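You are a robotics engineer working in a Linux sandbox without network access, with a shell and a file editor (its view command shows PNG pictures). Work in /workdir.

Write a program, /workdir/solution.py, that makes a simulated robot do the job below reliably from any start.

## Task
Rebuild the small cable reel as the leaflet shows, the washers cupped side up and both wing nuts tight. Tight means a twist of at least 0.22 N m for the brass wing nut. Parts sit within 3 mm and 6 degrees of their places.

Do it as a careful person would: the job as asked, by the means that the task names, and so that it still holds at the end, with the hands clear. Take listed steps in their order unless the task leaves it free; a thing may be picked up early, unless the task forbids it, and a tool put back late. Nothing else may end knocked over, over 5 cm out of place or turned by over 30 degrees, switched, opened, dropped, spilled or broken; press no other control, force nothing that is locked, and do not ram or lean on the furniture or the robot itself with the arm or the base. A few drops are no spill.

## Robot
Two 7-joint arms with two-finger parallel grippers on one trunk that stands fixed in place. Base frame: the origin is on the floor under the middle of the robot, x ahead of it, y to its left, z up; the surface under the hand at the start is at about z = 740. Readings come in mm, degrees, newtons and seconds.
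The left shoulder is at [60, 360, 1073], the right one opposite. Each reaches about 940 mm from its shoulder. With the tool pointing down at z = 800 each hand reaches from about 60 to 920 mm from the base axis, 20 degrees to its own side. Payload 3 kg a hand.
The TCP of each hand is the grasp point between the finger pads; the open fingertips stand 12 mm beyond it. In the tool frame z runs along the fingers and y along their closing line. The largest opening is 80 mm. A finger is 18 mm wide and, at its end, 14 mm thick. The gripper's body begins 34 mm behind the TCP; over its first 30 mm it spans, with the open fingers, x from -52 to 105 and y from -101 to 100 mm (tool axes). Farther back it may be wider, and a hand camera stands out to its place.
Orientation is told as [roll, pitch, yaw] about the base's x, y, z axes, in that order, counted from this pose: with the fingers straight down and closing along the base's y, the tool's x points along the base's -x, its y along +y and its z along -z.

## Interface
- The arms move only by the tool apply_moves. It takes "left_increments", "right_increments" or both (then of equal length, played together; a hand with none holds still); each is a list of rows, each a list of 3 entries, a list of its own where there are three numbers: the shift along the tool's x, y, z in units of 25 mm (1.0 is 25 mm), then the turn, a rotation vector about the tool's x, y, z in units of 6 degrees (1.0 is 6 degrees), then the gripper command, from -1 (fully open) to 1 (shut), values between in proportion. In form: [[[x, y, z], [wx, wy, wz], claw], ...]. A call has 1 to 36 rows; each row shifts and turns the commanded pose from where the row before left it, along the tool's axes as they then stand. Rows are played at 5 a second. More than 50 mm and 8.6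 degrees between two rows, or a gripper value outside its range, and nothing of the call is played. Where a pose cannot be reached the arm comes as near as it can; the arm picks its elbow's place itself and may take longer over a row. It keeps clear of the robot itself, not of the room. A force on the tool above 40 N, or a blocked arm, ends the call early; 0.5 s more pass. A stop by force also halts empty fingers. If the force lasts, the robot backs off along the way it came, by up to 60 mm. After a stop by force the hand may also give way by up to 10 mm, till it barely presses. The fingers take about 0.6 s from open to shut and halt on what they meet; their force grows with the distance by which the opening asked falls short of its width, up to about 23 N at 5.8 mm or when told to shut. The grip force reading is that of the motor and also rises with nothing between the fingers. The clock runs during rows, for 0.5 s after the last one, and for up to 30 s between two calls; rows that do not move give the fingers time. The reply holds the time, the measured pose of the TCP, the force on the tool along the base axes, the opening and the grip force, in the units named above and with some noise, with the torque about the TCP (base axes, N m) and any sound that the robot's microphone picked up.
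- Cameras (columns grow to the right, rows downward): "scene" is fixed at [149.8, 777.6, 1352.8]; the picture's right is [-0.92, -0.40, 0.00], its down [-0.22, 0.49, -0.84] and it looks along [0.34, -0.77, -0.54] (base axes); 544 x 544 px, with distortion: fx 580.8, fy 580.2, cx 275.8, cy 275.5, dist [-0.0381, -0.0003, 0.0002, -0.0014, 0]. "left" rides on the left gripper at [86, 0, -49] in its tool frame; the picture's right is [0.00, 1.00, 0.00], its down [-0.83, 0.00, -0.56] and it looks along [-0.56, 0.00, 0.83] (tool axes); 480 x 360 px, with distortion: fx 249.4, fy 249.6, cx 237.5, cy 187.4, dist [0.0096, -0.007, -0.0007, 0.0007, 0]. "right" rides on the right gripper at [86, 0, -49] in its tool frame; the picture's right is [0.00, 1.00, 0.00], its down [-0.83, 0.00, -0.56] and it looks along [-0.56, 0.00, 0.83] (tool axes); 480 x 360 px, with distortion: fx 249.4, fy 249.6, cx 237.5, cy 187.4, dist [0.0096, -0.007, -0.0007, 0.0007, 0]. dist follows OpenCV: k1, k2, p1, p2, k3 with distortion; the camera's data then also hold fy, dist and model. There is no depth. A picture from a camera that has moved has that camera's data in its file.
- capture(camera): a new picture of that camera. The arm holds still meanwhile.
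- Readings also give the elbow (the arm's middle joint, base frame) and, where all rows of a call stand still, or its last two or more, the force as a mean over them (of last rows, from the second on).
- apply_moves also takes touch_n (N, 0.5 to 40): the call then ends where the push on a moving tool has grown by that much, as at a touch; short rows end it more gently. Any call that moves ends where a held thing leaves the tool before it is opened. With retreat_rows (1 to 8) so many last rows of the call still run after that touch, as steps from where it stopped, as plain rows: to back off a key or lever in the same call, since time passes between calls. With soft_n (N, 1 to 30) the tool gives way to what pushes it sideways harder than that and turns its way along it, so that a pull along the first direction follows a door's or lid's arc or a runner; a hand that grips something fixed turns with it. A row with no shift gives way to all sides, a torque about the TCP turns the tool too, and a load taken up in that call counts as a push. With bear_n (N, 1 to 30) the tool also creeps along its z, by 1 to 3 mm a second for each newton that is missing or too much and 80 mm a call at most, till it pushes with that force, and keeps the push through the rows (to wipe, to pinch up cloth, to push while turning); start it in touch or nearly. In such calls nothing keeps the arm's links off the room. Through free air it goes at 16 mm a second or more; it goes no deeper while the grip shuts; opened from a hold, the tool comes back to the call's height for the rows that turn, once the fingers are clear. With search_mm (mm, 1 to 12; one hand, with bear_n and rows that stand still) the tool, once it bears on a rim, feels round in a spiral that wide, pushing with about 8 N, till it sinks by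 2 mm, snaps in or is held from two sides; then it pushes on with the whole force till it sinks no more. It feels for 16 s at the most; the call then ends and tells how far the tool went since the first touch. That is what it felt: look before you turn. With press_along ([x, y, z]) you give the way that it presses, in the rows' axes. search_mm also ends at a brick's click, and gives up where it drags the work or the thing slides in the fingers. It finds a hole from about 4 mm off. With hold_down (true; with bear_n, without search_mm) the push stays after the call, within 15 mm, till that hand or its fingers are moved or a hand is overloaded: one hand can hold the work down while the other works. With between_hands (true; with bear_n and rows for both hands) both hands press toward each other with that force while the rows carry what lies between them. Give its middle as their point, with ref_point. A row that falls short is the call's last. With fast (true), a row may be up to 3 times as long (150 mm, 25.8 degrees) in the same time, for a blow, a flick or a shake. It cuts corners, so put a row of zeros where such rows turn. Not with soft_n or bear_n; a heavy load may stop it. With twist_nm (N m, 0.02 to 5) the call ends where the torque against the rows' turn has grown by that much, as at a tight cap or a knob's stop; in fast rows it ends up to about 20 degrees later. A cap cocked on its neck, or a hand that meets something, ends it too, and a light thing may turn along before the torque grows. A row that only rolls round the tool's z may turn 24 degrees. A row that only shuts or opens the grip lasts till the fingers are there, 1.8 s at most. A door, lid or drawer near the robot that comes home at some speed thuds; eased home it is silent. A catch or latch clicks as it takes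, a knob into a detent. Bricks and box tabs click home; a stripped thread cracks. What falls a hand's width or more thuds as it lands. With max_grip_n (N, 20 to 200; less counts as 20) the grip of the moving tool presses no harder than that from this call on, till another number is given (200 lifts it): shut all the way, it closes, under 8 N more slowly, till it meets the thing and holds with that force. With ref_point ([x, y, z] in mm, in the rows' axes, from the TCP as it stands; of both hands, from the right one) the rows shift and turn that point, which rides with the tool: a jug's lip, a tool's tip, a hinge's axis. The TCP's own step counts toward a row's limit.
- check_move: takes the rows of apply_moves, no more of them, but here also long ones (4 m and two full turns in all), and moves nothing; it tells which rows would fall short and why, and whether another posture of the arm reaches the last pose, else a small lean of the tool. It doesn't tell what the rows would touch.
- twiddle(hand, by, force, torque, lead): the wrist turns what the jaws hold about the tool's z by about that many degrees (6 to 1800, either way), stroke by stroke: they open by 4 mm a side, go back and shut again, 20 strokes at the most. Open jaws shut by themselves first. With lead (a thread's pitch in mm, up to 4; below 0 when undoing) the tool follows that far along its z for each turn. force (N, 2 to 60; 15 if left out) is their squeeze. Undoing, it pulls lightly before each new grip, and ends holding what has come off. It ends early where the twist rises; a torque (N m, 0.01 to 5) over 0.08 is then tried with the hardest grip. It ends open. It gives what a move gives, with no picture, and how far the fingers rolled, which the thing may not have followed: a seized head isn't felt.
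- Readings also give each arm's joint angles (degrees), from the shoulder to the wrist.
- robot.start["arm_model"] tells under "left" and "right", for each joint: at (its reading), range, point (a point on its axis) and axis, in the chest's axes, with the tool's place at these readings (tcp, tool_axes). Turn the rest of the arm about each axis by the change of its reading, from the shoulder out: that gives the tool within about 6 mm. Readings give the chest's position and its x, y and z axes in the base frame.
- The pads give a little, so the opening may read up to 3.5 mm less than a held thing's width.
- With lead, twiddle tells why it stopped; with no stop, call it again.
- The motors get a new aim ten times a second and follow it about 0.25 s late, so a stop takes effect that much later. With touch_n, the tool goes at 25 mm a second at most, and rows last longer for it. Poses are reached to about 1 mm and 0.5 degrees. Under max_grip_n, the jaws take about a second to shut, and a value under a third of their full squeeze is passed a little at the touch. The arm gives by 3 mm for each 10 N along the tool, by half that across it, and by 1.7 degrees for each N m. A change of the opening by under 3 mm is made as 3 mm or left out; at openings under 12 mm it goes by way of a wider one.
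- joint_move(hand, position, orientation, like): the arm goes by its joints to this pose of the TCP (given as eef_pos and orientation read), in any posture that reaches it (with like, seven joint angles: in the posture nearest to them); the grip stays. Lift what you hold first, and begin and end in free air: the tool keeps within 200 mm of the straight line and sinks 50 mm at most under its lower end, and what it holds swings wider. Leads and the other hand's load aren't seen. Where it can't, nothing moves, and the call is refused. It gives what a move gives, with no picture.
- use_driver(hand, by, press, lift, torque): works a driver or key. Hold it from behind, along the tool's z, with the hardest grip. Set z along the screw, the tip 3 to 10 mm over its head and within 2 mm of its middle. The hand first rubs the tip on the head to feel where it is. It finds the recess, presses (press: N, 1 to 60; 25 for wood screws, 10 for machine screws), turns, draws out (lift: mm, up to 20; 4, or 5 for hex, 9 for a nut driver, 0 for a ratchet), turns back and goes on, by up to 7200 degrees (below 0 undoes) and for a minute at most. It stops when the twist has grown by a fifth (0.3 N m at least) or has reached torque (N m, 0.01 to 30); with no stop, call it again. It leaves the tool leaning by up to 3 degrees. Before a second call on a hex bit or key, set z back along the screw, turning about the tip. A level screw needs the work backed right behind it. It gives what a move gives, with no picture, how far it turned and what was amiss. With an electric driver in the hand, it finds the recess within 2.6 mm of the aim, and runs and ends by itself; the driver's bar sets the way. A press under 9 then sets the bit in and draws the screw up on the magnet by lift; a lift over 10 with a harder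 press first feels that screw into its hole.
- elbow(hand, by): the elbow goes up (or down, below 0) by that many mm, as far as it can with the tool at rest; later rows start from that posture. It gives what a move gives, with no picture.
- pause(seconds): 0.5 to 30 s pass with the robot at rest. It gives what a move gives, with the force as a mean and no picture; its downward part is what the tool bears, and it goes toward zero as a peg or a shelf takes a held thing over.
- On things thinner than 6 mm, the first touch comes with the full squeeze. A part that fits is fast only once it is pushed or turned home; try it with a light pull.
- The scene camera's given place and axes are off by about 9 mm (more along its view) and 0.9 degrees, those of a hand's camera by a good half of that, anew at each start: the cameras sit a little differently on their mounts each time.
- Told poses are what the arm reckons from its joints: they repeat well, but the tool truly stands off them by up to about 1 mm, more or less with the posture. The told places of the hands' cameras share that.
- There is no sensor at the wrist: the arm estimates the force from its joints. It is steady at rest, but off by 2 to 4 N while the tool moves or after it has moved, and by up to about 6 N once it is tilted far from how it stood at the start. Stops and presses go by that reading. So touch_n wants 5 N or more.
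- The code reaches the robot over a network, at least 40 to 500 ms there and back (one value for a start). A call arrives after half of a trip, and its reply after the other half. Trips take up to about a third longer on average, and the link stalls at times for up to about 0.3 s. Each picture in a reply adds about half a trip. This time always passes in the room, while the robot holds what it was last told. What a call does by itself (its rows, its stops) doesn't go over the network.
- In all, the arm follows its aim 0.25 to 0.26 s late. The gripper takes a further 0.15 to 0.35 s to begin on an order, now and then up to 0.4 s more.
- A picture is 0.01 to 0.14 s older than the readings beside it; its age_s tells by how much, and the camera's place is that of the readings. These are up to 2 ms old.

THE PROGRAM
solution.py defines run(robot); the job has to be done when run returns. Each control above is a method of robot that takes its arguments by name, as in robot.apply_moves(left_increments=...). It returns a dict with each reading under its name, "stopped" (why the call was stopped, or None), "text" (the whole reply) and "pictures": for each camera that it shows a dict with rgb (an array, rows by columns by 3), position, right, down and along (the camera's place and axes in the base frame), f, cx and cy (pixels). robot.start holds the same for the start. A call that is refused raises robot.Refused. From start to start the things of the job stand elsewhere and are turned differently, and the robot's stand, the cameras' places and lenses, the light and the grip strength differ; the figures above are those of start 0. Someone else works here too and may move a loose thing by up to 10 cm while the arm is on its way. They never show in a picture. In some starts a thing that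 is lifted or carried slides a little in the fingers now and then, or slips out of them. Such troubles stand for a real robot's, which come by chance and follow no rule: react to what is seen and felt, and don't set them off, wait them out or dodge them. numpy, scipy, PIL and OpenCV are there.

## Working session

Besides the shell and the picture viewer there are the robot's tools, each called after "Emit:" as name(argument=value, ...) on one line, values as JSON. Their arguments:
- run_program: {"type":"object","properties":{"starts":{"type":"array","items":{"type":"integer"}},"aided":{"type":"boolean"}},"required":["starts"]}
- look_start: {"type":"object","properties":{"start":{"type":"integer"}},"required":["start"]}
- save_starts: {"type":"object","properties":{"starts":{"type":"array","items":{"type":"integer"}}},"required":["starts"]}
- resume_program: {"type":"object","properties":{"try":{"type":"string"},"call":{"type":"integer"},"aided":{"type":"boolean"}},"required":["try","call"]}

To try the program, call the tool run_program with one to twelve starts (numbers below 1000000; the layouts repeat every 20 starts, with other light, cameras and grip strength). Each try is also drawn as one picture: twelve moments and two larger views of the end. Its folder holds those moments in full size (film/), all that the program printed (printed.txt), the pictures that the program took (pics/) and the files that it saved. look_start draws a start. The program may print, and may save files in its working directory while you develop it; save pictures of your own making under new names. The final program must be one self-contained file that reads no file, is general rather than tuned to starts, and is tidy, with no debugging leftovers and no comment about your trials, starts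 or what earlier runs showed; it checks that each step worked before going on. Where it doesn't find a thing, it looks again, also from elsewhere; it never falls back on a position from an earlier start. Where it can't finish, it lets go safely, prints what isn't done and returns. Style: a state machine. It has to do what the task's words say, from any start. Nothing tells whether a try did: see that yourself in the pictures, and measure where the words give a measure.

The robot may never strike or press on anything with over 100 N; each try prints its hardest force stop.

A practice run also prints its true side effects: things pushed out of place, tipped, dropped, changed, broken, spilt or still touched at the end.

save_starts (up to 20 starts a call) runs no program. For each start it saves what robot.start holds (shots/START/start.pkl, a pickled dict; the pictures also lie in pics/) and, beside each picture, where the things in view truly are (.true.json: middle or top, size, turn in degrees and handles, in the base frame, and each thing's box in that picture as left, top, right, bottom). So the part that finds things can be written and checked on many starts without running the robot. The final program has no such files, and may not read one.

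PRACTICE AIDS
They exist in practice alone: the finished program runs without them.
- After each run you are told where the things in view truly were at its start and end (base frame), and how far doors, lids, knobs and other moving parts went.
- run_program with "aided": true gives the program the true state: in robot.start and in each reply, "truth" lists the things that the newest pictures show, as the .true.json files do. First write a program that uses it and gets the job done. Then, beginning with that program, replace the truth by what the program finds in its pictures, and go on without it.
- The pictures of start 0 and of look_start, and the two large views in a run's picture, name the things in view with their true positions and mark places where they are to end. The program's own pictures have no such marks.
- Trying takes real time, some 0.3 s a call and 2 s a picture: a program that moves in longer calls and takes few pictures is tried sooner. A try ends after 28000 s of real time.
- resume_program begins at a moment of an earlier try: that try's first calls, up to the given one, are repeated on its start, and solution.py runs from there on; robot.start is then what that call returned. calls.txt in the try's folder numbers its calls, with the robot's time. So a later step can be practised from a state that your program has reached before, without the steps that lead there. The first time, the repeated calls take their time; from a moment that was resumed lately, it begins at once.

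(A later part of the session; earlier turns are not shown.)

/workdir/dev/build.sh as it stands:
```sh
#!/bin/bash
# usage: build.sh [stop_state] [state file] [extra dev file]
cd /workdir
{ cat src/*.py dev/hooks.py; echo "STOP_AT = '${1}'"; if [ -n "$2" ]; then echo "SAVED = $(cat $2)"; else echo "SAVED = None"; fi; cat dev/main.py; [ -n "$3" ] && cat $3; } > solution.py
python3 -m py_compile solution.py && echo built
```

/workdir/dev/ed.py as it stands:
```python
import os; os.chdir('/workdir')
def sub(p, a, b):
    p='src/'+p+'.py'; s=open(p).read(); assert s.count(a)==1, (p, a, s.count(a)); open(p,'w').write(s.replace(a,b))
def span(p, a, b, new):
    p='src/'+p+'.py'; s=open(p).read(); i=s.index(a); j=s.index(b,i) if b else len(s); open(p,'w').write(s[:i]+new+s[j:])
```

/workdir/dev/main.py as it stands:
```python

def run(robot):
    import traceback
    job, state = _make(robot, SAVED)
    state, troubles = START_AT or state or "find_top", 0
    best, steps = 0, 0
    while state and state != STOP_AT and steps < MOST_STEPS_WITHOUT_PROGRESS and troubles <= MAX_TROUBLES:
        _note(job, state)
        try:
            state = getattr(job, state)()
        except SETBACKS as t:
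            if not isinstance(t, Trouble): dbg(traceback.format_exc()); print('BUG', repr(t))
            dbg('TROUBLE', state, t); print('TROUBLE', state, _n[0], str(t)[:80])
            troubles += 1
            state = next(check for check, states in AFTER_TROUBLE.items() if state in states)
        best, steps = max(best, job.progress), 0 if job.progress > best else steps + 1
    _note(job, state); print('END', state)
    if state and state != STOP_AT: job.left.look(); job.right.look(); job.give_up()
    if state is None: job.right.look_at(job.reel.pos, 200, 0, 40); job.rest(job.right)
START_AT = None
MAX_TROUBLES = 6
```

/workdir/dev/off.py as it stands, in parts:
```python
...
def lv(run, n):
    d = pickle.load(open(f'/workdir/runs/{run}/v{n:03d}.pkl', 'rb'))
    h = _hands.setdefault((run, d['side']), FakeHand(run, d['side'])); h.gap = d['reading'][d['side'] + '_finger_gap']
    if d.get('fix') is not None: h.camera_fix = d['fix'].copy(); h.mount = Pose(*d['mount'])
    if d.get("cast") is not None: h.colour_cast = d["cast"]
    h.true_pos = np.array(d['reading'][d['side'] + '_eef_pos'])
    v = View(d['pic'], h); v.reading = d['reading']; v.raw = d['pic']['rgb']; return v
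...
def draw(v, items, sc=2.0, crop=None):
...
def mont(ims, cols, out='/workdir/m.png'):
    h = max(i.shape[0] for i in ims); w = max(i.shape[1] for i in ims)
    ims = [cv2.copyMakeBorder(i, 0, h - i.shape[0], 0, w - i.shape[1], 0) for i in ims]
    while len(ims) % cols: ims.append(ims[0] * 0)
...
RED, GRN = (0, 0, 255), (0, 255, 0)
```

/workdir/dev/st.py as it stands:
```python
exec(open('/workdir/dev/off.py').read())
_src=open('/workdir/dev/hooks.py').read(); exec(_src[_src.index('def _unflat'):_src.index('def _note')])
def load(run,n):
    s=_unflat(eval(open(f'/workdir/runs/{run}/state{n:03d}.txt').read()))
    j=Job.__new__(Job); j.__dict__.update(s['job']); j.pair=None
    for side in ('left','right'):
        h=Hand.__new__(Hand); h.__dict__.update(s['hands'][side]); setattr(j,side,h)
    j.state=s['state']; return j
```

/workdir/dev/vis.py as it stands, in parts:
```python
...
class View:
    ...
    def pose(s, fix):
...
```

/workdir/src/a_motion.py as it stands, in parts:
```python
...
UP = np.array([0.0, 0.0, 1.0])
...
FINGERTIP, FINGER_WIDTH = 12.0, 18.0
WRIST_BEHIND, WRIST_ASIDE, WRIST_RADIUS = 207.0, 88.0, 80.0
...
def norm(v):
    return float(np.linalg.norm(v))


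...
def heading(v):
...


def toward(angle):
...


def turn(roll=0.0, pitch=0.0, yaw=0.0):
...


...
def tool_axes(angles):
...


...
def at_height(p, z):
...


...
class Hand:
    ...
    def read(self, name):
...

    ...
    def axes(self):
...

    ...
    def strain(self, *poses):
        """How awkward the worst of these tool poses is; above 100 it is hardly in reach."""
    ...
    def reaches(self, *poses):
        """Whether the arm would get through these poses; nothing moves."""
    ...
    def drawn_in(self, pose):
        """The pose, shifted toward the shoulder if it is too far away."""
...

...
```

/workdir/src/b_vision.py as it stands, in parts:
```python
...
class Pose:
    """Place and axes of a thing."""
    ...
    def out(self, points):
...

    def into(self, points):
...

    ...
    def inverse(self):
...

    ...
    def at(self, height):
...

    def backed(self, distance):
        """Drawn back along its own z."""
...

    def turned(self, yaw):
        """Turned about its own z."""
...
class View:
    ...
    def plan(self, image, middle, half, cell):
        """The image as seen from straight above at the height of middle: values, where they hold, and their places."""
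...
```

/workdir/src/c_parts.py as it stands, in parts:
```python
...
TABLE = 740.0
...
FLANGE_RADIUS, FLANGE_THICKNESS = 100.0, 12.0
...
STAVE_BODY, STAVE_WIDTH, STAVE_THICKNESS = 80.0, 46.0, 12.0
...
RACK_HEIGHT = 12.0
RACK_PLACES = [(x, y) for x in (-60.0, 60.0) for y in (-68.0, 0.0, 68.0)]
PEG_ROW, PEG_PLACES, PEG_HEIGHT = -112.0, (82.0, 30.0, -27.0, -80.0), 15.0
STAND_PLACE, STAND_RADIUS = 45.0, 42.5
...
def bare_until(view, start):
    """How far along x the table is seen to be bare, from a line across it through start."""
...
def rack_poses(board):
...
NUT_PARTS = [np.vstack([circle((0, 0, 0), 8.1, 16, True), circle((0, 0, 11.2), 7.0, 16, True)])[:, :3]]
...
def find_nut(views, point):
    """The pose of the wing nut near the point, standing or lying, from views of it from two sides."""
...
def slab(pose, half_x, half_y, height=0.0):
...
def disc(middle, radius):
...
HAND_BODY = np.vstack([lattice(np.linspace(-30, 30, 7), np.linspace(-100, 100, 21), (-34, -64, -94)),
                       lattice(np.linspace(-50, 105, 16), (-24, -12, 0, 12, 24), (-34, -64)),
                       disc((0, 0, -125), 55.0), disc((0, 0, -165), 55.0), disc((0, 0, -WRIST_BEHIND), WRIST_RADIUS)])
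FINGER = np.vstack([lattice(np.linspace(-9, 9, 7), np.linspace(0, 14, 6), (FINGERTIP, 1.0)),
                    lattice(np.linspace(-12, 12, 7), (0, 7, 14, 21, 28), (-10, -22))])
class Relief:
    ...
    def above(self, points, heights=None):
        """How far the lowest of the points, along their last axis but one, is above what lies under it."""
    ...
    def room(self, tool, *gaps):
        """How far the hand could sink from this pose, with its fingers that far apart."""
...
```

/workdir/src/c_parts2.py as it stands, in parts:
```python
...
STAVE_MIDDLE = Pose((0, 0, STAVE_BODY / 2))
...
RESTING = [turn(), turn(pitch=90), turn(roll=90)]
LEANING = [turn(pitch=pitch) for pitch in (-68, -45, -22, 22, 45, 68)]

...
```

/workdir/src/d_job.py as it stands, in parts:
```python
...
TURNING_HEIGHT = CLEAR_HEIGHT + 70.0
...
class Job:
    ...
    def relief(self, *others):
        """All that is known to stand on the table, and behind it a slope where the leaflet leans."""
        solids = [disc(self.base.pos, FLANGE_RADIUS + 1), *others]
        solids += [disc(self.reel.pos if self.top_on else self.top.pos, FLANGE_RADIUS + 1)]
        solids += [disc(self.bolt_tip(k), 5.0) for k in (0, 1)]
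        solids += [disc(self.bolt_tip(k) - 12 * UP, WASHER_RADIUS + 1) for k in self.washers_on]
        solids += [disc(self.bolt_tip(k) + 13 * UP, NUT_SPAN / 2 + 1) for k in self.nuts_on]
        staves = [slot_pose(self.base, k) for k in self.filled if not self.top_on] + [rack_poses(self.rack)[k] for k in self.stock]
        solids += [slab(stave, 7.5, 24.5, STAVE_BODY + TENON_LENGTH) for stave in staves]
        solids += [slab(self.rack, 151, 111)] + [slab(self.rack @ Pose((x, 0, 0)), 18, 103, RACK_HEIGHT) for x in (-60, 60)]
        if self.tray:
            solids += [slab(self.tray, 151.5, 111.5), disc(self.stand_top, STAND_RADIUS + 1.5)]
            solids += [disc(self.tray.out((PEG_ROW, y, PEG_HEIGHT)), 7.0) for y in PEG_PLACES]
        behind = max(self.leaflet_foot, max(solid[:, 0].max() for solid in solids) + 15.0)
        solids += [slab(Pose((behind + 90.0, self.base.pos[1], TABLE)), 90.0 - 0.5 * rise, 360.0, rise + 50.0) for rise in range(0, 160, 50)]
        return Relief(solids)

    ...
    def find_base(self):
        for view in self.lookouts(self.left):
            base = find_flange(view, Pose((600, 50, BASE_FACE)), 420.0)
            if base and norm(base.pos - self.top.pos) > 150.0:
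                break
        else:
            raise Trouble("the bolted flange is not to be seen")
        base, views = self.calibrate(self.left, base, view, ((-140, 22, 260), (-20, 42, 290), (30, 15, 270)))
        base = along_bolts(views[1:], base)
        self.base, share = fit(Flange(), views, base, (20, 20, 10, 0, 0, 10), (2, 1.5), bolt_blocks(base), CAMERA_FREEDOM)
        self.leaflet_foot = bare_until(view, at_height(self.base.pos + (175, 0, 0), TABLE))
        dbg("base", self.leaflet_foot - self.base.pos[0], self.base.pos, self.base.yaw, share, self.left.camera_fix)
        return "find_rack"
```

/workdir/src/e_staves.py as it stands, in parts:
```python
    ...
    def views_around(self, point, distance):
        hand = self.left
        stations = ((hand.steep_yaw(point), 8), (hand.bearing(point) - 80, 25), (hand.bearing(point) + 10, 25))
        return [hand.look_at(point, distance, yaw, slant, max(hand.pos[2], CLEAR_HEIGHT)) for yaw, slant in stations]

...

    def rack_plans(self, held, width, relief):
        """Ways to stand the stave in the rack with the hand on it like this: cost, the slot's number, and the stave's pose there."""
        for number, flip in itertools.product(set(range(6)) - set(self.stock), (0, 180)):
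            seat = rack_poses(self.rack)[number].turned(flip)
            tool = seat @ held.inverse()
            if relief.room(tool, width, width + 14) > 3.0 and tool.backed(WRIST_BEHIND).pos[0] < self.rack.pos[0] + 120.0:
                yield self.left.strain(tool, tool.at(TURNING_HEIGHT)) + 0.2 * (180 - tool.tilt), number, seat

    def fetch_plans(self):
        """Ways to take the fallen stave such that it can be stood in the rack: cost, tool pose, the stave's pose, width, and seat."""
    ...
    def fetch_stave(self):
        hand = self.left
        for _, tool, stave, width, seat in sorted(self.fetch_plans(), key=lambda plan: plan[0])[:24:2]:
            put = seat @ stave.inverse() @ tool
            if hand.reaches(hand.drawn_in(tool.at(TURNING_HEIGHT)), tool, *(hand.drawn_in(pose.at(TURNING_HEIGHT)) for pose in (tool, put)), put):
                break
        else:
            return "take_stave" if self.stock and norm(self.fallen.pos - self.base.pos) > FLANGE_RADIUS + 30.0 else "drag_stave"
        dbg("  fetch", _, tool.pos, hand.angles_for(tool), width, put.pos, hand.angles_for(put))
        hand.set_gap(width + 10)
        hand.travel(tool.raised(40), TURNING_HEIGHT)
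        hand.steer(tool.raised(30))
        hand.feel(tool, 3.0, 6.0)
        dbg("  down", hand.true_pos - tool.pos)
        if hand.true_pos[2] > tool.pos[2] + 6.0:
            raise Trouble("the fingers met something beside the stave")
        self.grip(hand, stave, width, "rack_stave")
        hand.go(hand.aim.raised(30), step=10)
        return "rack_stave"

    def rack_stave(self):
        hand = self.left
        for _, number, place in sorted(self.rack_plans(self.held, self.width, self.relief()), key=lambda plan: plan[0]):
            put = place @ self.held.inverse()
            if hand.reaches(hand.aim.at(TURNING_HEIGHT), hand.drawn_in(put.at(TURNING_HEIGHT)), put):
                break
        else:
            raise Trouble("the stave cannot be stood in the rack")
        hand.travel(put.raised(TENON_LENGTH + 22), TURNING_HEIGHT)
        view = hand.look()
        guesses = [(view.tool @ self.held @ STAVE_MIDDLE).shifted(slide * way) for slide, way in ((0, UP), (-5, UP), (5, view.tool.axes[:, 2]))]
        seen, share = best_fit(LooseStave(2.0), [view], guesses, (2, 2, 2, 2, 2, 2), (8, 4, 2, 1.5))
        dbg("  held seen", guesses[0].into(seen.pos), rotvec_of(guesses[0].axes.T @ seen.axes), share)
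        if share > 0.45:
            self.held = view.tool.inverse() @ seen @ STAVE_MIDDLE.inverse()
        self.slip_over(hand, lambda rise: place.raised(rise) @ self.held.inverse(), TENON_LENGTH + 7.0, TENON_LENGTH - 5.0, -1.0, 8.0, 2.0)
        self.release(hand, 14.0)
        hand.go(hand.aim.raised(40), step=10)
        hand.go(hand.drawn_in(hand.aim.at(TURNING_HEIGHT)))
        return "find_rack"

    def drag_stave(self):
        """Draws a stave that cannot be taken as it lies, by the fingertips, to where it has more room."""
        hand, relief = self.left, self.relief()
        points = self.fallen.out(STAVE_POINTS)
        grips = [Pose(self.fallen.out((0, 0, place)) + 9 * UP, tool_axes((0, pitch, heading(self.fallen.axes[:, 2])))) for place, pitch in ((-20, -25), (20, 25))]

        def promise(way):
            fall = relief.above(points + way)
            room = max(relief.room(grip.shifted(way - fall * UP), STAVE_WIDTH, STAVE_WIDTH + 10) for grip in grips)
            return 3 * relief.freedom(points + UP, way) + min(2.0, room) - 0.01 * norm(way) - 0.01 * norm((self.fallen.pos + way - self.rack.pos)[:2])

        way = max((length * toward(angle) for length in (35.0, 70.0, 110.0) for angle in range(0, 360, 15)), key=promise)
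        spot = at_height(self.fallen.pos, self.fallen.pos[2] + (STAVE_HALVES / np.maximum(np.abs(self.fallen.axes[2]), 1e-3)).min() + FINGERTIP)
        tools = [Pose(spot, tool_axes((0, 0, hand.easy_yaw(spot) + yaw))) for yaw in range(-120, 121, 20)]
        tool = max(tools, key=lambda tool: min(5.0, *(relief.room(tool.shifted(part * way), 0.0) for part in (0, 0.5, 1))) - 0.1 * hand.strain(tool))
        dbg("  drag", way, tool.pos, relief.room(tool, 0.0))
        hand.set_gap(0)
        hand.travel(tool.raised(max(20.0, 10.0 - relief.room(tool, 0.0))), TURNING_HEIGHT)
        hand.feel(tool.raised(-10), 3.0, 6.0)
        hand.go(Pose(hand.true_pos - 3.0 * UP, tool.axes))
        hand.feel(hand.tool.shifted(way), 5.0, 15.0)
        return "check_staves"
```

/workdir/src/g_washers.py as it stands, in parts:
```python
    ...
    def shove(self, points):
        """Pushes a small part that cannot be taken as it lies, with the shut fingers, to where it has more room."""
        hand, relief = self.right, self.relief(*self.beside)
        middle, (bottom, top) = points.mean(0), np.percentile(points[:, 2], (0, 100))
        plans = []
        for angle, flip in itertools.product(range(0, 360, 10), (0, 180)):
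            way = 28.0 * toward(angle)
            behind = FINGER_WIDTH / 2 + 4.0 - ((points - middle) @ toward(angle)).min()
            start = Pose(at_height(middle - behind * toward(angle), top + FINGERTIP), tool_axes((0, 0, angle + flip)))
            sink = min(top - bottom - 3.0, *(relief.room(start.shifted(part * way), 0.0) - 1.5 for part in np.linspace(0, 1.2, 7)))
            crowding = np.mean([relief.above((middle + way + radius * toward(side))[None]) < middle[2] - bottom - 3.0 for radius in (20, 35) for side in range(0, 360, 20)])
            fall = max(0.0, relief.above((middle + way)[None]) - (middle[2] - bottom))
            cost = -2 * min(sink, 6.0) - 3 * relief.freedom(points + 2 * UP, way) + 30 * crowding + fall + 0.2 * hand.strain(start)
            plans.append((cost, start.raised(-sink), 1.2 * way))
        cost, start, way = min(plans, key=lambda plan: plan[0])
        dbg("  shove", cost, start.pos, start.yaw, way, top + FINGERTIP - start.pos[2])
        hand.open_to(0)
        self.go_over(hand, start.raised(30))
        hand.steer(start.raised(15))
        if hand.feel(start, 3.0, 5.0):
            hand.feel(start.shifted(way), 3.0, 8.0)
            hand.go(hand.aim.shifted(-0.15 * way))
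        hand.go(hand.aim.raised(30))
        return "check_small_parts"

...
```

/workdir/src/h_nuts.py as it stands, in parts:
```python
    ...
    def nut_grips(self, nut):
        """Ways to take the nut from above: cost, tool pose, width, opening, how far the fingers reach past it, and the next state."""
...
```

```bash
cd /workdir && cat > /tmp/t6.py <<'EOF'
exec(open('/workdir/dev/st.py').read())
ims=[]
for run,n,k in (('042_start16',478,482),('042_start10',296,300)):
    j=load(run,n); j.leaflet_foot=j.base.pos[0]+200
    caps=[int(x) for x in re.findall(r'#(\d+) capture',open(f'/workdir/runs/{run}/log.txt').read()) if n<int(x)<=k]
    vs=[lv(run,c) for c in caps[:2]]
    nut=find_nut(vs,j.place)
    for v in vs: ims.append(draw(v,[(np.vstack(NUT_PARTS),nut,GRN),(disc((PEG_ROW,-80,PEG_HEIGHT),7),j.tray,RED)],3.0,130) if run.endswith('16') else draw(v,[(np.vstack(NUT_PARTS),nut,GRN)],3.0,130))
    print(j.tray.into(nut.out([(-19,0,16),(19,0,16),(0,0,0),(0,0,11)])))
mont(ims,4)
EOF
python3 /tmp/t6.py
```

```text
[[-101.98  -92.57   13.81]
 [-134.67  -77.85    1.22]
 [-124.66  -99.89    6.81]
 [-120.31  -89.8     7.3 ]]
[[  -8.81 -102.24    3.99]
 [ -40.45 -120.5    -6.49]
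 [ -16.51 -125.15   -1.76]
 [ -22.09 -115.67   -1.41]]
```

View /workdir/m.png

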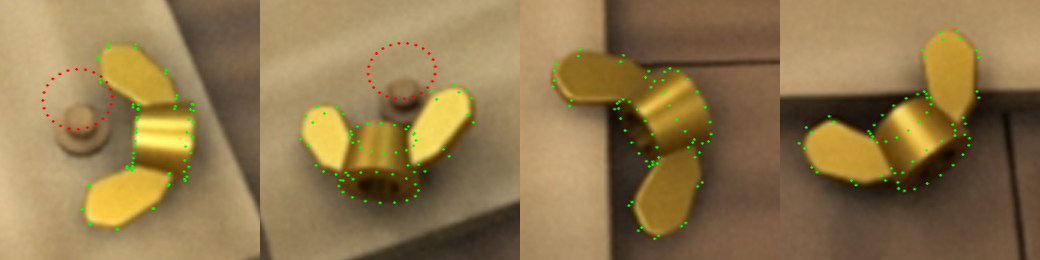

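```bash
cd /workdir && cat > /tmp/t7.py <<'EOF'
exec(open('/workdir/dev/st.py').read())
run,n,k='042_start16',478,482
j=load(run,n)
caps=[int(x) for x in re.findall(r'#(\d+) capture',open(f'/workdir/runs/{run}/log.txt').read()) if n<int(x)<=k]
vs=[lv(run,c) for c in caps[:2]]
ims=[]
for y in (-80,-27,30):
  for v in vs:
    ims.append(draw(v,[(disc((PEG_ROW,y,0),5.5),j.tray,GRN),(disc((PEG_ROW,y,8),3.2),j.tray,RED)],5.0,100))
mont(ims,6)
EOF
python3 /tmp/t7.py
```

```text
(no output)
```

View /workdir/m.png

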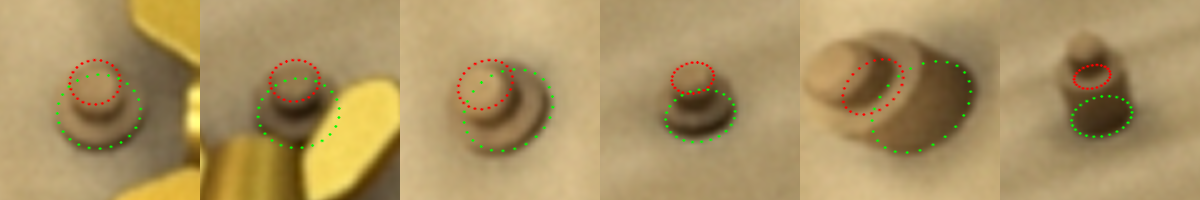

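```bash
cd /workdir && cat > /tmp/e4.py <<'EOF'
exec(open('/workdir/dev/ed.py').read())
sub('c_parts', 'PEG_ROW, PEG_PLACES, PEG_HEIGHT = -112.0, (82.0, 30.0, -27.0, -80.0), 15.0', 'PEGS = [((-112, 82, 15), 7.0), ((-112, 30, 15), 7.0), ((-112, -27, 8), 5.0), ((-112, -80, 8), 5.0)]')
sub('d_job', 'disc(self.tray.out((PEG_ROW, y, PEG_HEIGHT)), 7.0) for y in PEG_PLACES', 'disc(self.tray.out(top), radius) for top, radius in PEGS')
sub('d_job', 'bare_until(view, at_height(self.base.pos + (175, 0, 0), TABLE))', 'max(bare_until(view, at_height(self.base.pos + (175, 0, 0), TABLE)) for view in views)')
sub('g_washers', 'for angle, flip in itertools.product(range(0, 360, 10), (0, 180)):', 'for angle, flip, aside in itertools.product(range(0, 360, 15), (0, 180), (0, -10, 10)):')
sub('g_washers', 'at_height(middle - behind * toward(angle), top', 'at_height(middle - behind * toward(angle) + aside * toward(angle + 90), top')
sub('g_washers', '+ 0.2 * hand.strain(start)', '+ 0.3 * abs(aside) + 0.2 * hand.strain(start)')
EOF
python3 /tmp/e4.py && cat > /tmp/t5.py <<'EOF'
exec(open('/workdir/dev/st.py').read())
class Stop(Exception): pass
def dbg(*a):
    print(*a)
    if a[0].strip() in ('drag','shove'): raise Stop
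for run,n,k in (('042_start16',478,482),('042_start10',296,300)):
    j=load(run,n); j.leaflet_foot=j.base.pos[0]+200
    caps=[int(x) for x in re.findall(r'#(\d+) capture',open(f'/workdir/runs/{run}/log.txt').read()) if n<int(x)<=k]
    nut=find_nut([lv(run,c) for c in caps[:2]],j.place)
    print([(round(g[0]),round(g[2]),g[4],g[5]) for g in j.nut_grips(nut)])
    t=time.time()
    try: j.shove(nut.out(np.vstack(NUT_PARTS)))
    except Stop: print(time.time()-t)
for n in (199,254):
    j=load('042_start8',n); j.leaflet_foot=696
    for dx in (0,-15,-35,-70):
      for dy in (0,-30):
        f=j.fallen; j.fallen=Pose((603+dx,198+dy,746),f.axes if n==254 else turn(yaw=20)@load('042_start8',254).fallen.axes); print(n,dx,dy,len(list(j.fetch_plans())),end='; '); j.fallen=f
EOF
python3 /tmp/t5.py
```

```text
  nut found [ 346.27 -444.01  756.25] 87.46851408451086 157.18529124944303 -0.33136591256750436 0.02481432
[(468, 10, np.float64(3.5), 'lay_nut'), (99, 10, np.float64(3.5), 'lay_nut')]
  shove -11.829974270532391 [ 373.42 -429.13  770.5 ] -150.0 [-29.1 -16.8   0. ] 5.920110934095078
0.35222601890563965
  nut found [ 710.7  -376.66  747.56] 88.155527415429 -149.7677983270503 -0.27564270105500976 0.030689819
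[]
  shove -7.7798227178127775 [ 719.82 -345.71  762.5 ] -105.00000000000001 [ -8.7  -32.46   0.  ] 4.780762937532472
0.2138516902923584
199 0 0 0; 199 0 -30 0; 199 -15 0 0; 199 -15 -30 0; 199 -35 0 0; 199 -35 -30 0; 199 -70 0 0; 199 -70 -30 3; 254 0 0 0; 254 0 -30 0; 254 -15 0 0; 254 -15 -30 0; 254 -35 0 0; 254 -35 -30 0; 254 -70 0 0; 254 -70 -30 0; 
```

```bash
cd /workdir && cat > /tmp/t8.py <<'EOF'
exec(open('/workdir/dev/st.py').read())
j=load('042_start8',254); j.leaflet_foot=696
f=j.fallen; print(f.axes)
for dx,dy in ((0,0),(-35,-10),(-35,-30),(-20,-60)):
    j.fallen=Pose((603+dx,198+dy,746),f.axes); r=j.relief(); out=[]
    for flip, side, pitch, place in itertools.product((0, 180), range(0, 360, 180), range(-68, 69, 4), (28.0,)):
        stave = Pose(j.fallen.pos, j.fallen.axes @ turn(roll=flip))
        tips = stave @ Pose((0, 0, place), tool_axes((0, pitch, side)))
        lean = 180 - tips.tilt
        if lean<42 and abs(pitch) in (68,56):
            tool=tips.backed(FINGERTIP)
            fingers = np.vstack([(FINGER + (0, gap / 2, 0)) * (1, s, 1) for gap in (46,56) for s in (-1, 1)])
            P=tool.out(HAND_BODY); h=r.above(P[:,None],r.coarse)
            out.append(f'{flip} {side} {pitch} f{r.above(tool.out(fingers)):.0f} b{h.min()-4:.0f}@{P[h.argmin()].round()}')
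    print(dx,dy,*out,sep='\n  ')
EOF
python3 /tmp/t8.py
```

```text
[[-0.04 -1.   -0.04]
 [-0.01 -0.04  1.  ]
 [-1.    0.04 -0.01]]
0
  0
  0 0 -68 f1 b-21@[701. 275. 773.]
  0 0 -56 f-1 b-31@[701. 280. 763.]
  0 180 56 f-1 b-31@[701. 280. 763.]
  0 180 68 f1 b-21@[701. 275. 773.]
  180 0 -68 f1 b-70@[507. 122. 782.]
  180 0 -56 f-0 b-81@[517. 116. 771.]
  180 180 56 f-0 b-81@[517. 116. 771.]
  180 180 68 f1 b-70@[507. 122. 782.]
-35
  -10
  0 0 -68 f1 b4@[566. 280. 769.]
  0 0 -56 f-1 b-10@[565. 283. 756.]
  0 180 56 f-1 b-41@[562. 329. 724.]
  0 180 68 f1 b-17@[563. 331. 748.]
  180 0 -68 f-2 b-72@[522. 113. 780.]
  180 0 -56 f-5 b-82@[522. 108. 770.]
  180 180 56 f-5 b-82@[522. 108. 770.]
  180 180 68 f-2 b-72@[522. 113. 780.]
-35
  -30
  0 0 -68 f1 b4@[566. 260. 769.]
  0 0 -56 f-1 b-10@[565. 263. 756.]
  0 180 56 f-1 b-41@[562. 309. 724.]
  0 180 68 f1 b-17@[563. 311. 748.]
  180 0 -68 f-13 b-72@[522.  93. 780.]
  180 0 -56 f-78 b-83@[532.  88. 769.]
  180 180 56 f-78 b-83@[532.  88. 769.]
  180 180 68 f-13 b-72@[522.  93. 780.]
-20
  -60
  0 0 -68 f1 b24@[605. 231. 768.]
  0 0 -56 f-1 b11@[604. 234. 755.]
  0 180 56 f-1 b-40@[565. 278. 725.]
  0 180 68 f1 b-16@[566. 280. 749.]
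  180 0 -68 f-13 b-72@[537.  63. 780.]
  180 0 -56 f-15 b-98@[487.  56. 772.]
  180 180 56 f-15 b-98@[487.  56. 772.]
  180 180 68 f-13 b-72@[537.  63. 780.]
```

```bash
cd /workdir && cat > /tmp/e5.py <<'EOF'
exec(open('/workdir/dev/ed.py').read())
sub('c_parts2', 'LEANING = ', '''RACK_BEDS = [Pose((x, y, RACK_HEIGHT + half), turn(roll=end) @ turn(yaw=side + flip)) @ STAVE_MIDDLE.inverse()
             for x in (-60, 60) for y in (-55, 55) for end in (-90, 90) for side, half in ((0, 23), (90, 6)) for flip in (0, 180)]
LEANING = ''')
span('e_staves', '    def rack_plans(', '        dbg("  fetch"', '''    def rack_plans(self, held, width, relief, upright):
        """Ways to put the stave on the rack with the hand on it like this: cost, and the stave's pose there.

        It is stood in a free slot or else laid on a rail of the empty rack, where the hand gets at it better.
        """
        slots = [rack_poses(self.rack)[k].turned(flip) for k in set(range(6)) - set(self.stock) for flip in (0, 180)]
        for seat in slots if upright else [self.rack @ bed for bed in RACK_BEDS if not self.stock]:
            tool = seat @ held.inverse()
            if tool.tilt > 100 and relief.room(tool, width, width + 14) > 3.0 and tool.backed(WRIST_BEHIND).pos[0] < self.rack.pos[0] + 120.0:
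                yield self.left.strain(tool, tool.at(TURNING_HEIGHT)) + 0.2 * (180 - tool.tilt) + 0.05 * (not upright) * (seat.pos[0] - seat.pos[1]), seat

    def fetch_plans(self, upright):
        """Ways to take the fallen stave such that it can be put on the rack: cost, tool pose, the stave's pose, width, and seat."""
        relief = self.relief()
        pitches, places = (range(-76, 77, 4), (28.0, 14.0)) if upright else (range(-100, 101, 10), (0.0, 14.0, 28.0))
        for flip, side, pitch, place in itertools.product((0, 180), range(0, 360, 90), pitches, places):
            stave = Pose(self.fallen.pos, self.fallen.axes @ turn(roll=flip))
            tips = stave @ Pose((0, 0, place), tool_axes((0, pitch, side)))
            width, lean = STAVE_THICKNESS if side % 180 else STAVE_WIDTH, 180 - tips.tilt
            depth = next((d for d in (3, 1.5, 0, -1.5) if lean < 42 and relief.room(tips.backed(FINGERTIP - d), width, width + 10) > 0.5), None)
            if depth is not None:
                tool, stave = tips.backed(FINGERTIP - depth), stave @ STAVE_MIDDLE.inverse()
                bother = self.left.strain(tool) + 0.3 * lean - 3 * depth + 0.2 * abs(place - places[0]) + 5 * (side % 180 > 0)
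                for cost, seat in self.rack_plans(tool.inverse() @ stave, width, relief, upright):
                    yield cost + bother, tool, stave, width, seat

    def fetch_stave(self):
        hand = self.left
        plans = (plan for upright in (True, False) for plan in sorted(self.fetch_plans(upright), key=lambda plan: plan[0])[:24:2])
        for _, tool, stave, width, seat in plans:
            put = seat @ stave.inverse() @ tool
            if hand.reaches(hand.drawn_in(tool.at(TURNING_HEIGHT)), tool, *(hand.drawn_in(pose.at(TURNING_HEIGHT)) for pose in (tool, put)), put):
                break
        else:
            return "take_stave" if self.stock and norm(self.fallen.pos - self.base.pos) > FLANGE_RADIUS + 30.0 else "drag_stave"
''')
sub('e_staves', '''        hand = self.left
        for _, number, place in sorted(self.rack_plans(self.held, self.width, self.relief()), key=lambda plan: plan[0]):
''', '''        hand, relief = self.left, self.relief()
        plans = (plan for upright in (True, False) for plan in sorted(self.rack_plans(self.held, self.width, relief, upright), key=lambda plan: plan[0]))
        for _, place in plans:
''')
sub('e_staves', 'the stave cannot be stood in the rack', 'the stave cannot be put on the rack')
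sub('e_staves', '''[Pose(self.fallen.out((0, 0, place)) + 9 * UP, tool_axes((0, pitch, heading(self.fallen.axes[:, 2])))) for place, pitch in ((-20, -25), (20, 25))]''',
 '''[Pose(self.fallen.pos + 11 * UP, tool_axes((0, 0, heading(self.fallen.axes[:, 2]) + flip))) for flip in (0, 180)]''')
sub('d_job', 'slab(Pose((behind + 90.0, self.base.pos[1], TABLE)), 90.0 - 0.5 * rise, 360.0, rise + 50.0) for rise in range(0, 160, 50)', 'slab(Pose((behind + 120.0, self.base.pos[1], TABLE)), 120.0 - 0.5 * rise, 360.0, rise + 20.0) for rise in range(0, 200, 20)')
EOF
python3 /tmp/e5.py && cat > /tmp/t5.py <<'EOF'
exec(open('/workdir/dev/st.py').read())
class Stop(Exception): pass
def dbg(*a):
    print(*a)
    if a[0].strip() in ('drag','shove'): raise Stop
def best(j,u):
    P=sorted(j.fetch_plans(u),key=lambda p:p[0]); return len(P), P and (round(P[0][0]), round(180-P[0][1].tilt), j.rack.into(P[0][4].out((0,0,40))).round())
for n in (125,150,174,199,223,254):
    j=load('042_start8',n); j.leaflet_foot=696; t=time.time()
    print(n,best(j,True),best(j,False),round(time.time()-t,1),end=' ')
    try: j.drag_stave()
    except Stop: pass
for run in ('042_start8','042_start10','042_start16','042_start3'):
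    n=int(re.search(r'STATE take_stave after call (\d+)',open(f'/workdir/runs/{run}/log.txt').read()).group(1))
    j=load(run,n); j.leaflet_foot=j.base.pos[0]+175; j.stock=[]; j.filled=[0,1,2,3,4]
    out=[]
    for k in range(0,32,8):
        for kk in (k,k+2):
            j.fallen=j.rack@RACK_BEDS[kk]@STAVE_MIDDLE; b=best(j,True); out.append((b[0],b[1] and b[1][:2]))
    print(run,out)
EOF
python3 /tmp/t5.py
```

```text
125 (0, []) (0, []) 0.1   drag [33.81  9.06  0.  ] [575.74 311.15 780.63] 7.597400605511211
150 (0, []) (0, []) 0.1   drag [17.5  30.31  0.  ] [588.37 313.5  772.71] 11.678303022959426
174 (24, (123, 17, array([ 60., -68.,  52.]))) (63, (-3, 1, array([-60.,  55.,  18.]))) 0.2   drag [ -9.06 -33.81   0.  ] [600.64 271.34 772.6 ] 11.56926137224491
199 (0, []) (176, (-6, 8, array([-60.,  55.,  18.]))) 0.2   drag [-17.5  -30.31   0.  ] [602.28 234.99 770.84] 9.805012232514855
223 (42, (60, 13, array([ 60., -68.,  52.]))) (319, (-7, 6, array([-60.,  55.,  18.]))) 0.3   drag [-33.81  -9.06   0.  ] [602.63 208.86 769.71] 17.70615982587765
254 (0, []) (96, (-8, 2, array([-60.,  55.,  18.]))) 0.2   drag [-33.81  -9.06   0.  ] [602.98 198.7  763.66] 11.657193677080727
042_start8 [(236, (17, 14)), (126, (16, 38)), (326, (17, 14)), (164, (16, 38)), (302, (17, 14)), (164, (16, 38)), (326, (17, 14)), (164, (16, 38))]
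042_start10 [(304, (17, 14)), (155, (14, 30)), (340, (17, 14)), (170, (14, 30)), (316, (17, 14)), (170, (16, 22)), (340, (17, 14)), (170, (15, 26))]
042_start16 [(331, (17, 14)), (170, (15, 30)), (355, (17, 14)), (170, (14, 30)), (331, (17, 14)), (170, (15, 30)), (355, (17, 14)), (170, (14, 30))]
042_start3 [(189, (16, 14)), (91, (15, 30)), (336, (17, 14)), (170, (14, 30)), (312, (17, 14)), (170, (15, 30)), (336, (17, 14)), (170, (14, 30))]
```

```bash
cd /workdir && dev/build.sh && cat dev/drop.py
```

```text
built
def run(robot):
    job, state = _make(robot, SAVED)
    state = "find_top"
    rng = np.random.default_rng(int(abs(robot.start['right_eef_pos'][0] * 10 + robot.start['left_eef_pos'][1] * 7)))
    first = rng.integers(0, 5)
    drops = 0
    while drops < 2:
        _note(job, state)
        if state == 'set_stave' and len(job.filled) >= first:
            hand = job.left
            goal = job.next_slot.raised(STAVE_LIFT) @ job.held.inverse()
            up = hand.rows_through([hand.aim.at(goal.pos[2])]); rows = hand.rows_through([goal])
            k = int(rng.uniform(0.0, 0.9) * len(rows))
            for r in rows[k:]: r[2] = -0.6
            hand.claw = -0.6; hand.play(up + rows + hand.still(3)); job.held = None
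            hand.open_to(80); drops += 1
            _note(job, 'dropped')
            mid = at_height((job.rack.pos + job.base.pos) / 2, BOARD_FACE)
            for yaw, slant in ((hand.steep_yaw(mid), 4), (hand.bearing(mid) - 80, 25), (hand.bearing(mid), 25)):
                hand.look_at(mid, 420, yaw, slant, CLEAR_HEIGHT + 70)
            state = 'take_stave'
            continue
        try: state = getattr(job, state)()
        except Trouble as t:
            print('TROUBLE', state, t); return
```

Emit:
run_program(starts=[3,8,9,10,14,16], aided=true)

```text
start 3: the program ran to its end; ended at 1350 s after 776 calls; force stops 0; side effects: none; picture: runs/044_start3/film.png
truly, at the start (base frame, mm): bolted reel flange middle [615.0, 16.0, 803.0], turned -177.0 degrees; reel stave middle [580.0, 351.0, 801.0], turned 13.0 degrees; reel stave middle [596.0, 285.0, 801.0], turned 13.0 degrees; reel stave middle [612.0, 219.0, 801.0], turned 13.0 degrees; reel stave middle [697.0, 379.0, 801.0], turned 13.0 degrees; reel stave middle [713.0, 313.0, 801.0], turned 13.0 degrees; reel stave middle [729.0, 247.0, 801.0], turned 13.0 degrees; loose reel flange middle [679.0, -261.0, 790.0], turned -90.0 degrees; cupped washer middle [522.0, -180.0, 761.0], turned -90.0 degrees; cupped washer middle [522.0, -232.0, 761.0], turned -90.0 degrees; brass wing nut middle [522.0, -288.0, 762.0], turned 0.0 degrees; brass wing nut middle [651.0, -377.0, 748.0], turned 158.0 degrees; flange board middle [634.0, -261.0, 762.0], turned -90.0 degrees; stave board middle [654.0, 299.0, 750.0], turned -77.0 degrees
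truly, at the end (base frame, mm): bolted reel flange middle [611.0, 27.0, 803.0], turned 175.0 degrees; reel stave middle [578.0, -20.0, 797.0], turned -125.0 degrees; reel stave middle [587.0, 80.0, 797.0], turned -66.0 degrees; reel stave middle [669.0, 22.0, 797.0], turned 175.0 degrees; reel stave middle [635.0, -26.0, 797.0], turned -66.0 degrees; reel stave middle [553.0, 32.0, 797.0], turned -5.0 degrees; reel stave middle [644.0, 74.0, 797.0], turned -125.0 degrees; loose reel flange middle [611.0, 27.0, 843.0], turned 175.0 degrees; cupped washer middle [577.0, 30.0, 851.0], turned -122.0 degrees; cupped washer middle [645.0, 25.0, 851.0], turned -109.0 degrees; brass wing nut middle [577.0, 30.0, 861.0], turned -37.0 degrees; brass wing nut middle [645.0, 24.0, 861.0], turned -80.0 degrees; flange board middle [634.0, -261.0, 762.0], turned -90.0 degrees; stave board middle [654.0, 299.0, 750.0], turned -77.0 degrees
The reel is rebuilt and both wing nuts are tight.
END None

start 8: the program ran to its end; ended at 1317 s after 815 calls; force stops 2, the hardest at 55 N; side effects: pressed on side window with the arm or base; picture: runs/044_start8/film.png
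truly, at the start (base frame, mm): bolted reel flange middle [460.0, 69.0, 803.0], turned -46.0 degrees; reel stave middle [421.0, 420.0, 801.0], turned 2.0 degrees; reel stave middle [424.0, 353.0, 801.0], turned 2.0 degrees; reel stave middle [426.0, 285.0, 801.0], turned 2.0 degrees; reel stave middle [541.0, 425.0, 801.0], turned 2.0 degrees; reel stave middle [544.0, 357.0, 801.0], turned 2.0 degrees; reel stave middle [546.0, 289.0, 801.0], turned 2.0 degrees; loose reel flange middle [514.0, -201.0, 790.0], turned -90.0 degrees; cupped washer middle [356.0, -120.0, 761.0], turned -90.0 degrees; cupped washer middle [357.0, -172.0, 761.0], turned -90.0 degrees; brass wing nut middle [409.0, -249.0, 757.0], turned 86.0 degrees; brass wing nut middle [368.0, -311.0, 757.0], turned 67.0 degrees; stave board middle [484.0, 355.0, 750.0], turned -88.0 degrees; leaflet middle [798.0, 111.0, 873.0], turned -85.0 degrees; flange board middle [469.0, -201.0, 762.0], turned -90.0 degrees
truly, at the end (base frame, mm): bolted reel flange middle [463.0, 84.0, 803.0], turned -56.0 degrees; reel stave middle [405.0, 80.0, 797.0], turned 5.0 degrees; reel stave middle [488.0, 137.0, 797.0], turned -115.0 degrees; reel stave middle [496.0, 37.0, 797.0], turned 124.0 degrees; reel stave middle [438.0, 32.0, 797.0], turned -116.0 degrees; reel stave middle [431.0, 132.0, 797.0], turned -56.0 degrees; reel stave middle [521.0, 89.0, 797.0], turned -175.0 degrees; loose reel flange middle [463.0, 85.0, 843.0], turned -55.0 degrees; cupped washer middle [483.0, 56.0, 851.0], turned -114.0 degrees; brass wing nut middle [482.0, 56.0, 861.0], turned -24.0 degrees; brass wing nut middle [444.0, 112.0, 861.0], turned -71.0 degrees; stave board middle [484.0, 355.0, 750.0], turned -88.0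 degrees; flange board middle [469.0, -201.0, 762.0], turned -90.0 degrees
TROUBLE take_nut 451 the right hand did not get through: stopped in row 5 (right hand): the arm was b
TROUBLE take_nut 459 the right hand did not get through: stopped in row 4 (right hand): the force on 
TROUBLE take_nut 468 the right hand did not get through: stopped in row 4 (right hand): the arm was b
TROUBLE take_nut 476 the right hand did not get through: stopped in row 4 (right hand): the arm was b
TROUBLE take_nut 484 the right hand did not get through: stopped in row 4 (right hand): the force on 
The reel is rebuilt and both wing nuts are tight.
END None

start 9: the program ran to its end; ended at 1495 s after 899 calls; force stops 0; side effects: none; picture: runs/044_start9/film.png
truly, at the start (base frame, mm): bolted reel flange middle [430.0, 15.0, 803.0], turned 177.0 degrees; reel stave middle [385.0, 395.0, 801.0], turned -7.0 degrees; reel stave middle [376.0, 327.0, 801.0], turned -7.0 degrees; reel stave middle [368.0, 260.0, 801.0], turned -7.0 degrees; reel stave middle [504.0, 380.0, 801.0], turned -7.0 degrees; reel stave middle [496.0, 313.0, 801.0], turned -7.0 degrees; reel stave middle [487.0, 245.0, 801.0], turned -7.0 degrees; loose reel flange middle [469.0, -263.0, 790.0], turned -79.0 degrees; cupped washer middle [300.0, -212.0, 761.0], turned -79.0 degrees; cupped washer middle [309.0, -263.0, 761.0], turned -79.0 degrees; brass wing nut middle [331.0, -352.0, 757.0], turned -70.0 degrees; brass wing nut middle [394.0, -373.0, 757.0], turned -55.0 degrees; stave board middle [436.0, 320.0, 750.0], turned -97.0 degrees; flange board middle [425.0, -272.0, 762.0], turned -79.0 degrees; leaflet middle [738.0, 150.0, 873.0], turned -95.0 degrees
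truly, at the end (base frame, mm): bolted reel flange middle [425.0, 6.0, 803.0], turned 168.0 degrees; reel stave middle [443.0, -49.0, 797.0], turned -72.0 degrees; reel stave middle [368.0, 18.0, 797.0], turned -12.0 degrees; reel stave middle [463.0, 49.0, 797.0], turned -132.0 degrees; reel stave middle [386.0, -37.0, 797.0], turned -132.0 degrees; reel stave middle [407.0, 61.0, 797.0], turned -72.0 degrees; reel stave middle [482.0, -6.0, 797.0], turned 168.0 degrees; loose reel flange middle [425.0, 6.0, 843.0], turned -12.0 degrees; cupped washer middle [392.0, 13.0, 851.0], turned -104.0 degrees; cupped washer middle [458.0, -1.0, 851.0], turned -86.0 degrees; brass wing nut middle [392.0, 13.0, 861.0], turned -90.0 degrees; brass wing nut middle [458.0, -1.0, 861.0], turned -25.0 degrees; flange board middle [425.0, -272.0, 762.0], turned -79.0 degrees; stave board middle [436.0, 320.0, 750.0], turned -97.0 degrees; leaflet middle [738.0, 150.0, 873.0], turned -95.0 degrees
TROUBLE set_stave 60 the left hand did not get through: stopped in row 10 (left hand): the held thing
The reel is rebuilt and both wing nuts are tight.
END None

start 10: the program ran to its end; ended at 1439 s after 902 calls; force stops 0; side effects: none; picture: runs/044_start10/film.png
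truly, at the start (base frame, mm): bolted reel flange middle [745.0, 25.0, 803.0], turned -67.0 degrees; reel stave middle [660.0, 376.0, 801.0], turned 14.0 degrees; reel stave middle [676.0, 310.0, 801.0], turned 14.0 degrees; reel stave middle [692.0, 244.0, 801.0], turned 14.0 degrees; reel stave middle [776.0, 404.0, 801.0], turned 14.0 degrees; reel stave middle [792.0, 338.0, 801.0], turned 14.0 degrees; reel stave middle [808.0, 272.0, 801.0], turned 14.0 degrees; loose reel flange middle [777.0, -260.0, 790.0], turned -90.0 degrees; cupped washer middle [620.0, -178.0, 761.0], turned -90.0 degrees; cupped washer middle [620.0, -230.0, 761.0], turned -90.0 degrees; brass wing nut middle [711.0, -376.0, 748.0], turned -149.0 degrees; brass wing nut middle [654.0, -353.0, 757.0], turned 107.0 degrees; flange board middle [732.0, -260.0, 762.0], turned -90.0 degrees; stave board middle [734.0, 324.0, 750.0], turned -76.0 degrees
truly, at the end (base frame, mm): bolted reel flange middle [701.0, 0.0, 803.0], turned -74.0 degrees; reel stave middle [644.0, 14.0, 797.0], turned -14.0 degrees; reel stave middle [741.0, 41.0, 797.0], turned -135.0 degrees; reel stave middle [717.0, -56.0, 797.0], turned -74.0 degrees; reel stave middle [660.0, -42.0, 797.0], turned 46.0 degrees; reel stave middle [685.0, 55.0, 797.0], turned -74.0 degrees; reel stave middle [757.0, -14.0, 797.0], turned -14.0 degrees; loose reel flange middle [700.0, 0.0, 843.0], turned -74.0 degrees; cupped washer middle [691.0, 32.0, 851.0], turned -113.0 degrees; cupped washer middle [710.0, -33.0, 851.0], turned -110.0 degrees; brass wing nut middle [692.0, 33.0, 861.0], turned -88.0 degrees; brass wing nut middle [710.0, -33.0, 861.0], turned -44.0 degrees; stave board middle [734.0, 324.0, 750.0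], turned -76.0 degrees; flange board middle [732.0, -260.0, 762.0], turned -90.0 degrees
The reel is rebuilt and both wing nuts are tight.
END None

start 14: the program ran to its end; ended at 1251 s after 767 calls; force stops 0; side effects: none; picture: runs/044_start14/film.png
truly, at the start (base frame, mm): bolted reel flange middle [620.0, -7.0, 803.0], turned -171.0 degrees; reel stave middle [560.0, 320.0, 801.0], turned 2.0 degrees; reel stave middle [563.0, 252.0, 801.0], turned 2.0 degrees; reel stave middle [566.0, 184.0, 801.0], turned 2.0 degrees; reel stave middle [680.0, 324.0, 801.0], turned 2.0 degrees; reel stave middle [683.0, 256.0, 801.0], turned 2.0 degrees; reel stave middle [686.0, 188.0, 801.0], turned 2.0 degrees; loose reel flange middle [670.0, -259.0, 790.0], turned -90.0 degrees; cupped washer middle [513.0, -178.0, 761.0], turned -90.0 degrees; cupped washer middle [513.0, -230.0, 761.0], turned -90.0 degrees; brass wing nut middle [560.0, -293.0, 757.0], turned -76.0 degrees; brass wing nut middle [513.0, -340.0, 762.0], turned 0.0 degrees; flange board middle [625.0, -259.0, 762.0], turned -90.0 degrees; stave board middle [623.0, 254.0, 750.0], turned -88.0 degrees
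truly, at the end (base frame, mm): bolted reel flange middle [619.0, -11.0, 803.0], turned 180.0 degrees; reel stave middle [591.0, -61.0, 797.0], turned -120.0 degrees; reel stave middle [591.0, 39.0, 797.0], turned -60.0 degrees; reel stave middle [678.0, -11.0, 797.0], turned 180.0 degrees; reel stave middle [649.0, -61.0, 797.0], turned -60.0 degrees; reel stave middle [561.0, -11.0, 797.0], turned 0.0 degrees; reel stave middle [648.0, 40.0, 797.0], turned -120.0 degrees; loose reel flange middle [620.0, -10.0, 843.0], turned -180.0 degrees; cupped washer middle [585.0, -11.0, 851.0], turned -115.0 degrees; cupped washer middle [653.0, -10.0, 851.0], turned -115.0 degrees; brass wing nut middle [653.0, -11.0, 861.0], turned -83.0 degrees; brass wing nut middle [585.0, -11.0, 861.0], turned -49.0 degrees; stave board middle [623.0, 254.0, 750.0], turned -88.0 degrees; flange board middle [626.0, -260.0, 762.0], turned -90.0 degrees
The reel is rebuilt and both wing nuts are tight.
END None

start 16: the program ran to its end; ended at 1507 s after 937 calls; force stops 0; side effects: none; picture: runs/044_start16/film.png
truly, at the start (base frame, mm): bolted reel flange middle [385.0, -83.0, 803.0], turned -62.0 degrees; reel stave middle [394.0, 295.0, 801.0], turned -8.0 degrees; reel stave middle [384.0, 227.0, 801.0], turned -8.0 degrees; reel stave middle [375.0, 160.0, 801.0], turned -8.0 degrees; reel stave middle [513.0, 278.0, 801.0], turned -8.0 degrees; reel stave middle [503.0, 210.0, 801.0], turned -8.0 degrees; reel stave middle [493.0, 143.0, 801.0], turned -8.0 degrees; loose reel flange middle [510.0, -349.0, 790.0], turned -89.0 degrees; cupped washer middle [351.0, -271.0, 761.0], turned -89.0 degrees; cupped washer middle [352.0, -323.0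, 761.0], turned -89.0 degrees; brass wing nut middle [349.0, -445.0, 757.0], turned 157.0 degrees; brass wing nut middle [415.0, -442.0, 757.0], turned 168.0 degrees; leaflet middle [733.0, -8.0, 873.0], turned -91.0 degrees; stave board middle [444.0, 219.0, 750.0], turned -98.0 degrees; flange board middle [465.0, -350.0, 762.0], turned -89.0 degrees
truly, at the end (base frame, mm): bolted reel flange middle [382.0, -87.0, 803.0], turned -74.0 degrees; reel stave middle [326.0, -73.0, 797.0], turned -14.0 degrees; reel stave middle [423.0, -46.0, 797.0], turned -134.0 degrees; reel stave middle [398.0, -143.0, 797.0], turned 106.0 degrees; reel stave middle [342.0, -129.0, 797.0], turned -134.0 degrees; reel stave middle [367.0, -32.0, 797.0], turned -74.0 degrees; reel stave middle [439.0, -101.0, 797.0], turned 166.0 degrees; loose reel flange middle [382.0, -87.0, 843.0], turned -74.0 degrees; cupped washer middle [372.0, -55.0, 851.0], turned -107.0 degrees; cupped washer middle [392.0, -120.0, 851.0], turned -96.0 degrees; brass wing nut middle [373.0, -55.0, 861.0], turned -78.0 degrees; brass wing nut middle [392.0, -120.0, 861.0], turned -36.0 degrees; flange board middle [466.0, -351.0, 762.0], turned -88.0 degrees; stave board middle [444.0, 219.0, 750.0], turned -98.0 degrees
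TROUBLE take_nut 244 the right hand did not get through: stopped in row 5 (right hand): the held thin
TROUBLE take_nut 485 the fingers met something over the wing nut
TROUBLE set_nut 540 the right hand did not get through: stopped in row 8 (right hand): the held thin
TROUBLE lay_nut 562 the right hand did not get through: stopped in row 9 (right hand): the held thin
The reel is rebuilt and both wing nuts are tight.
END None
```

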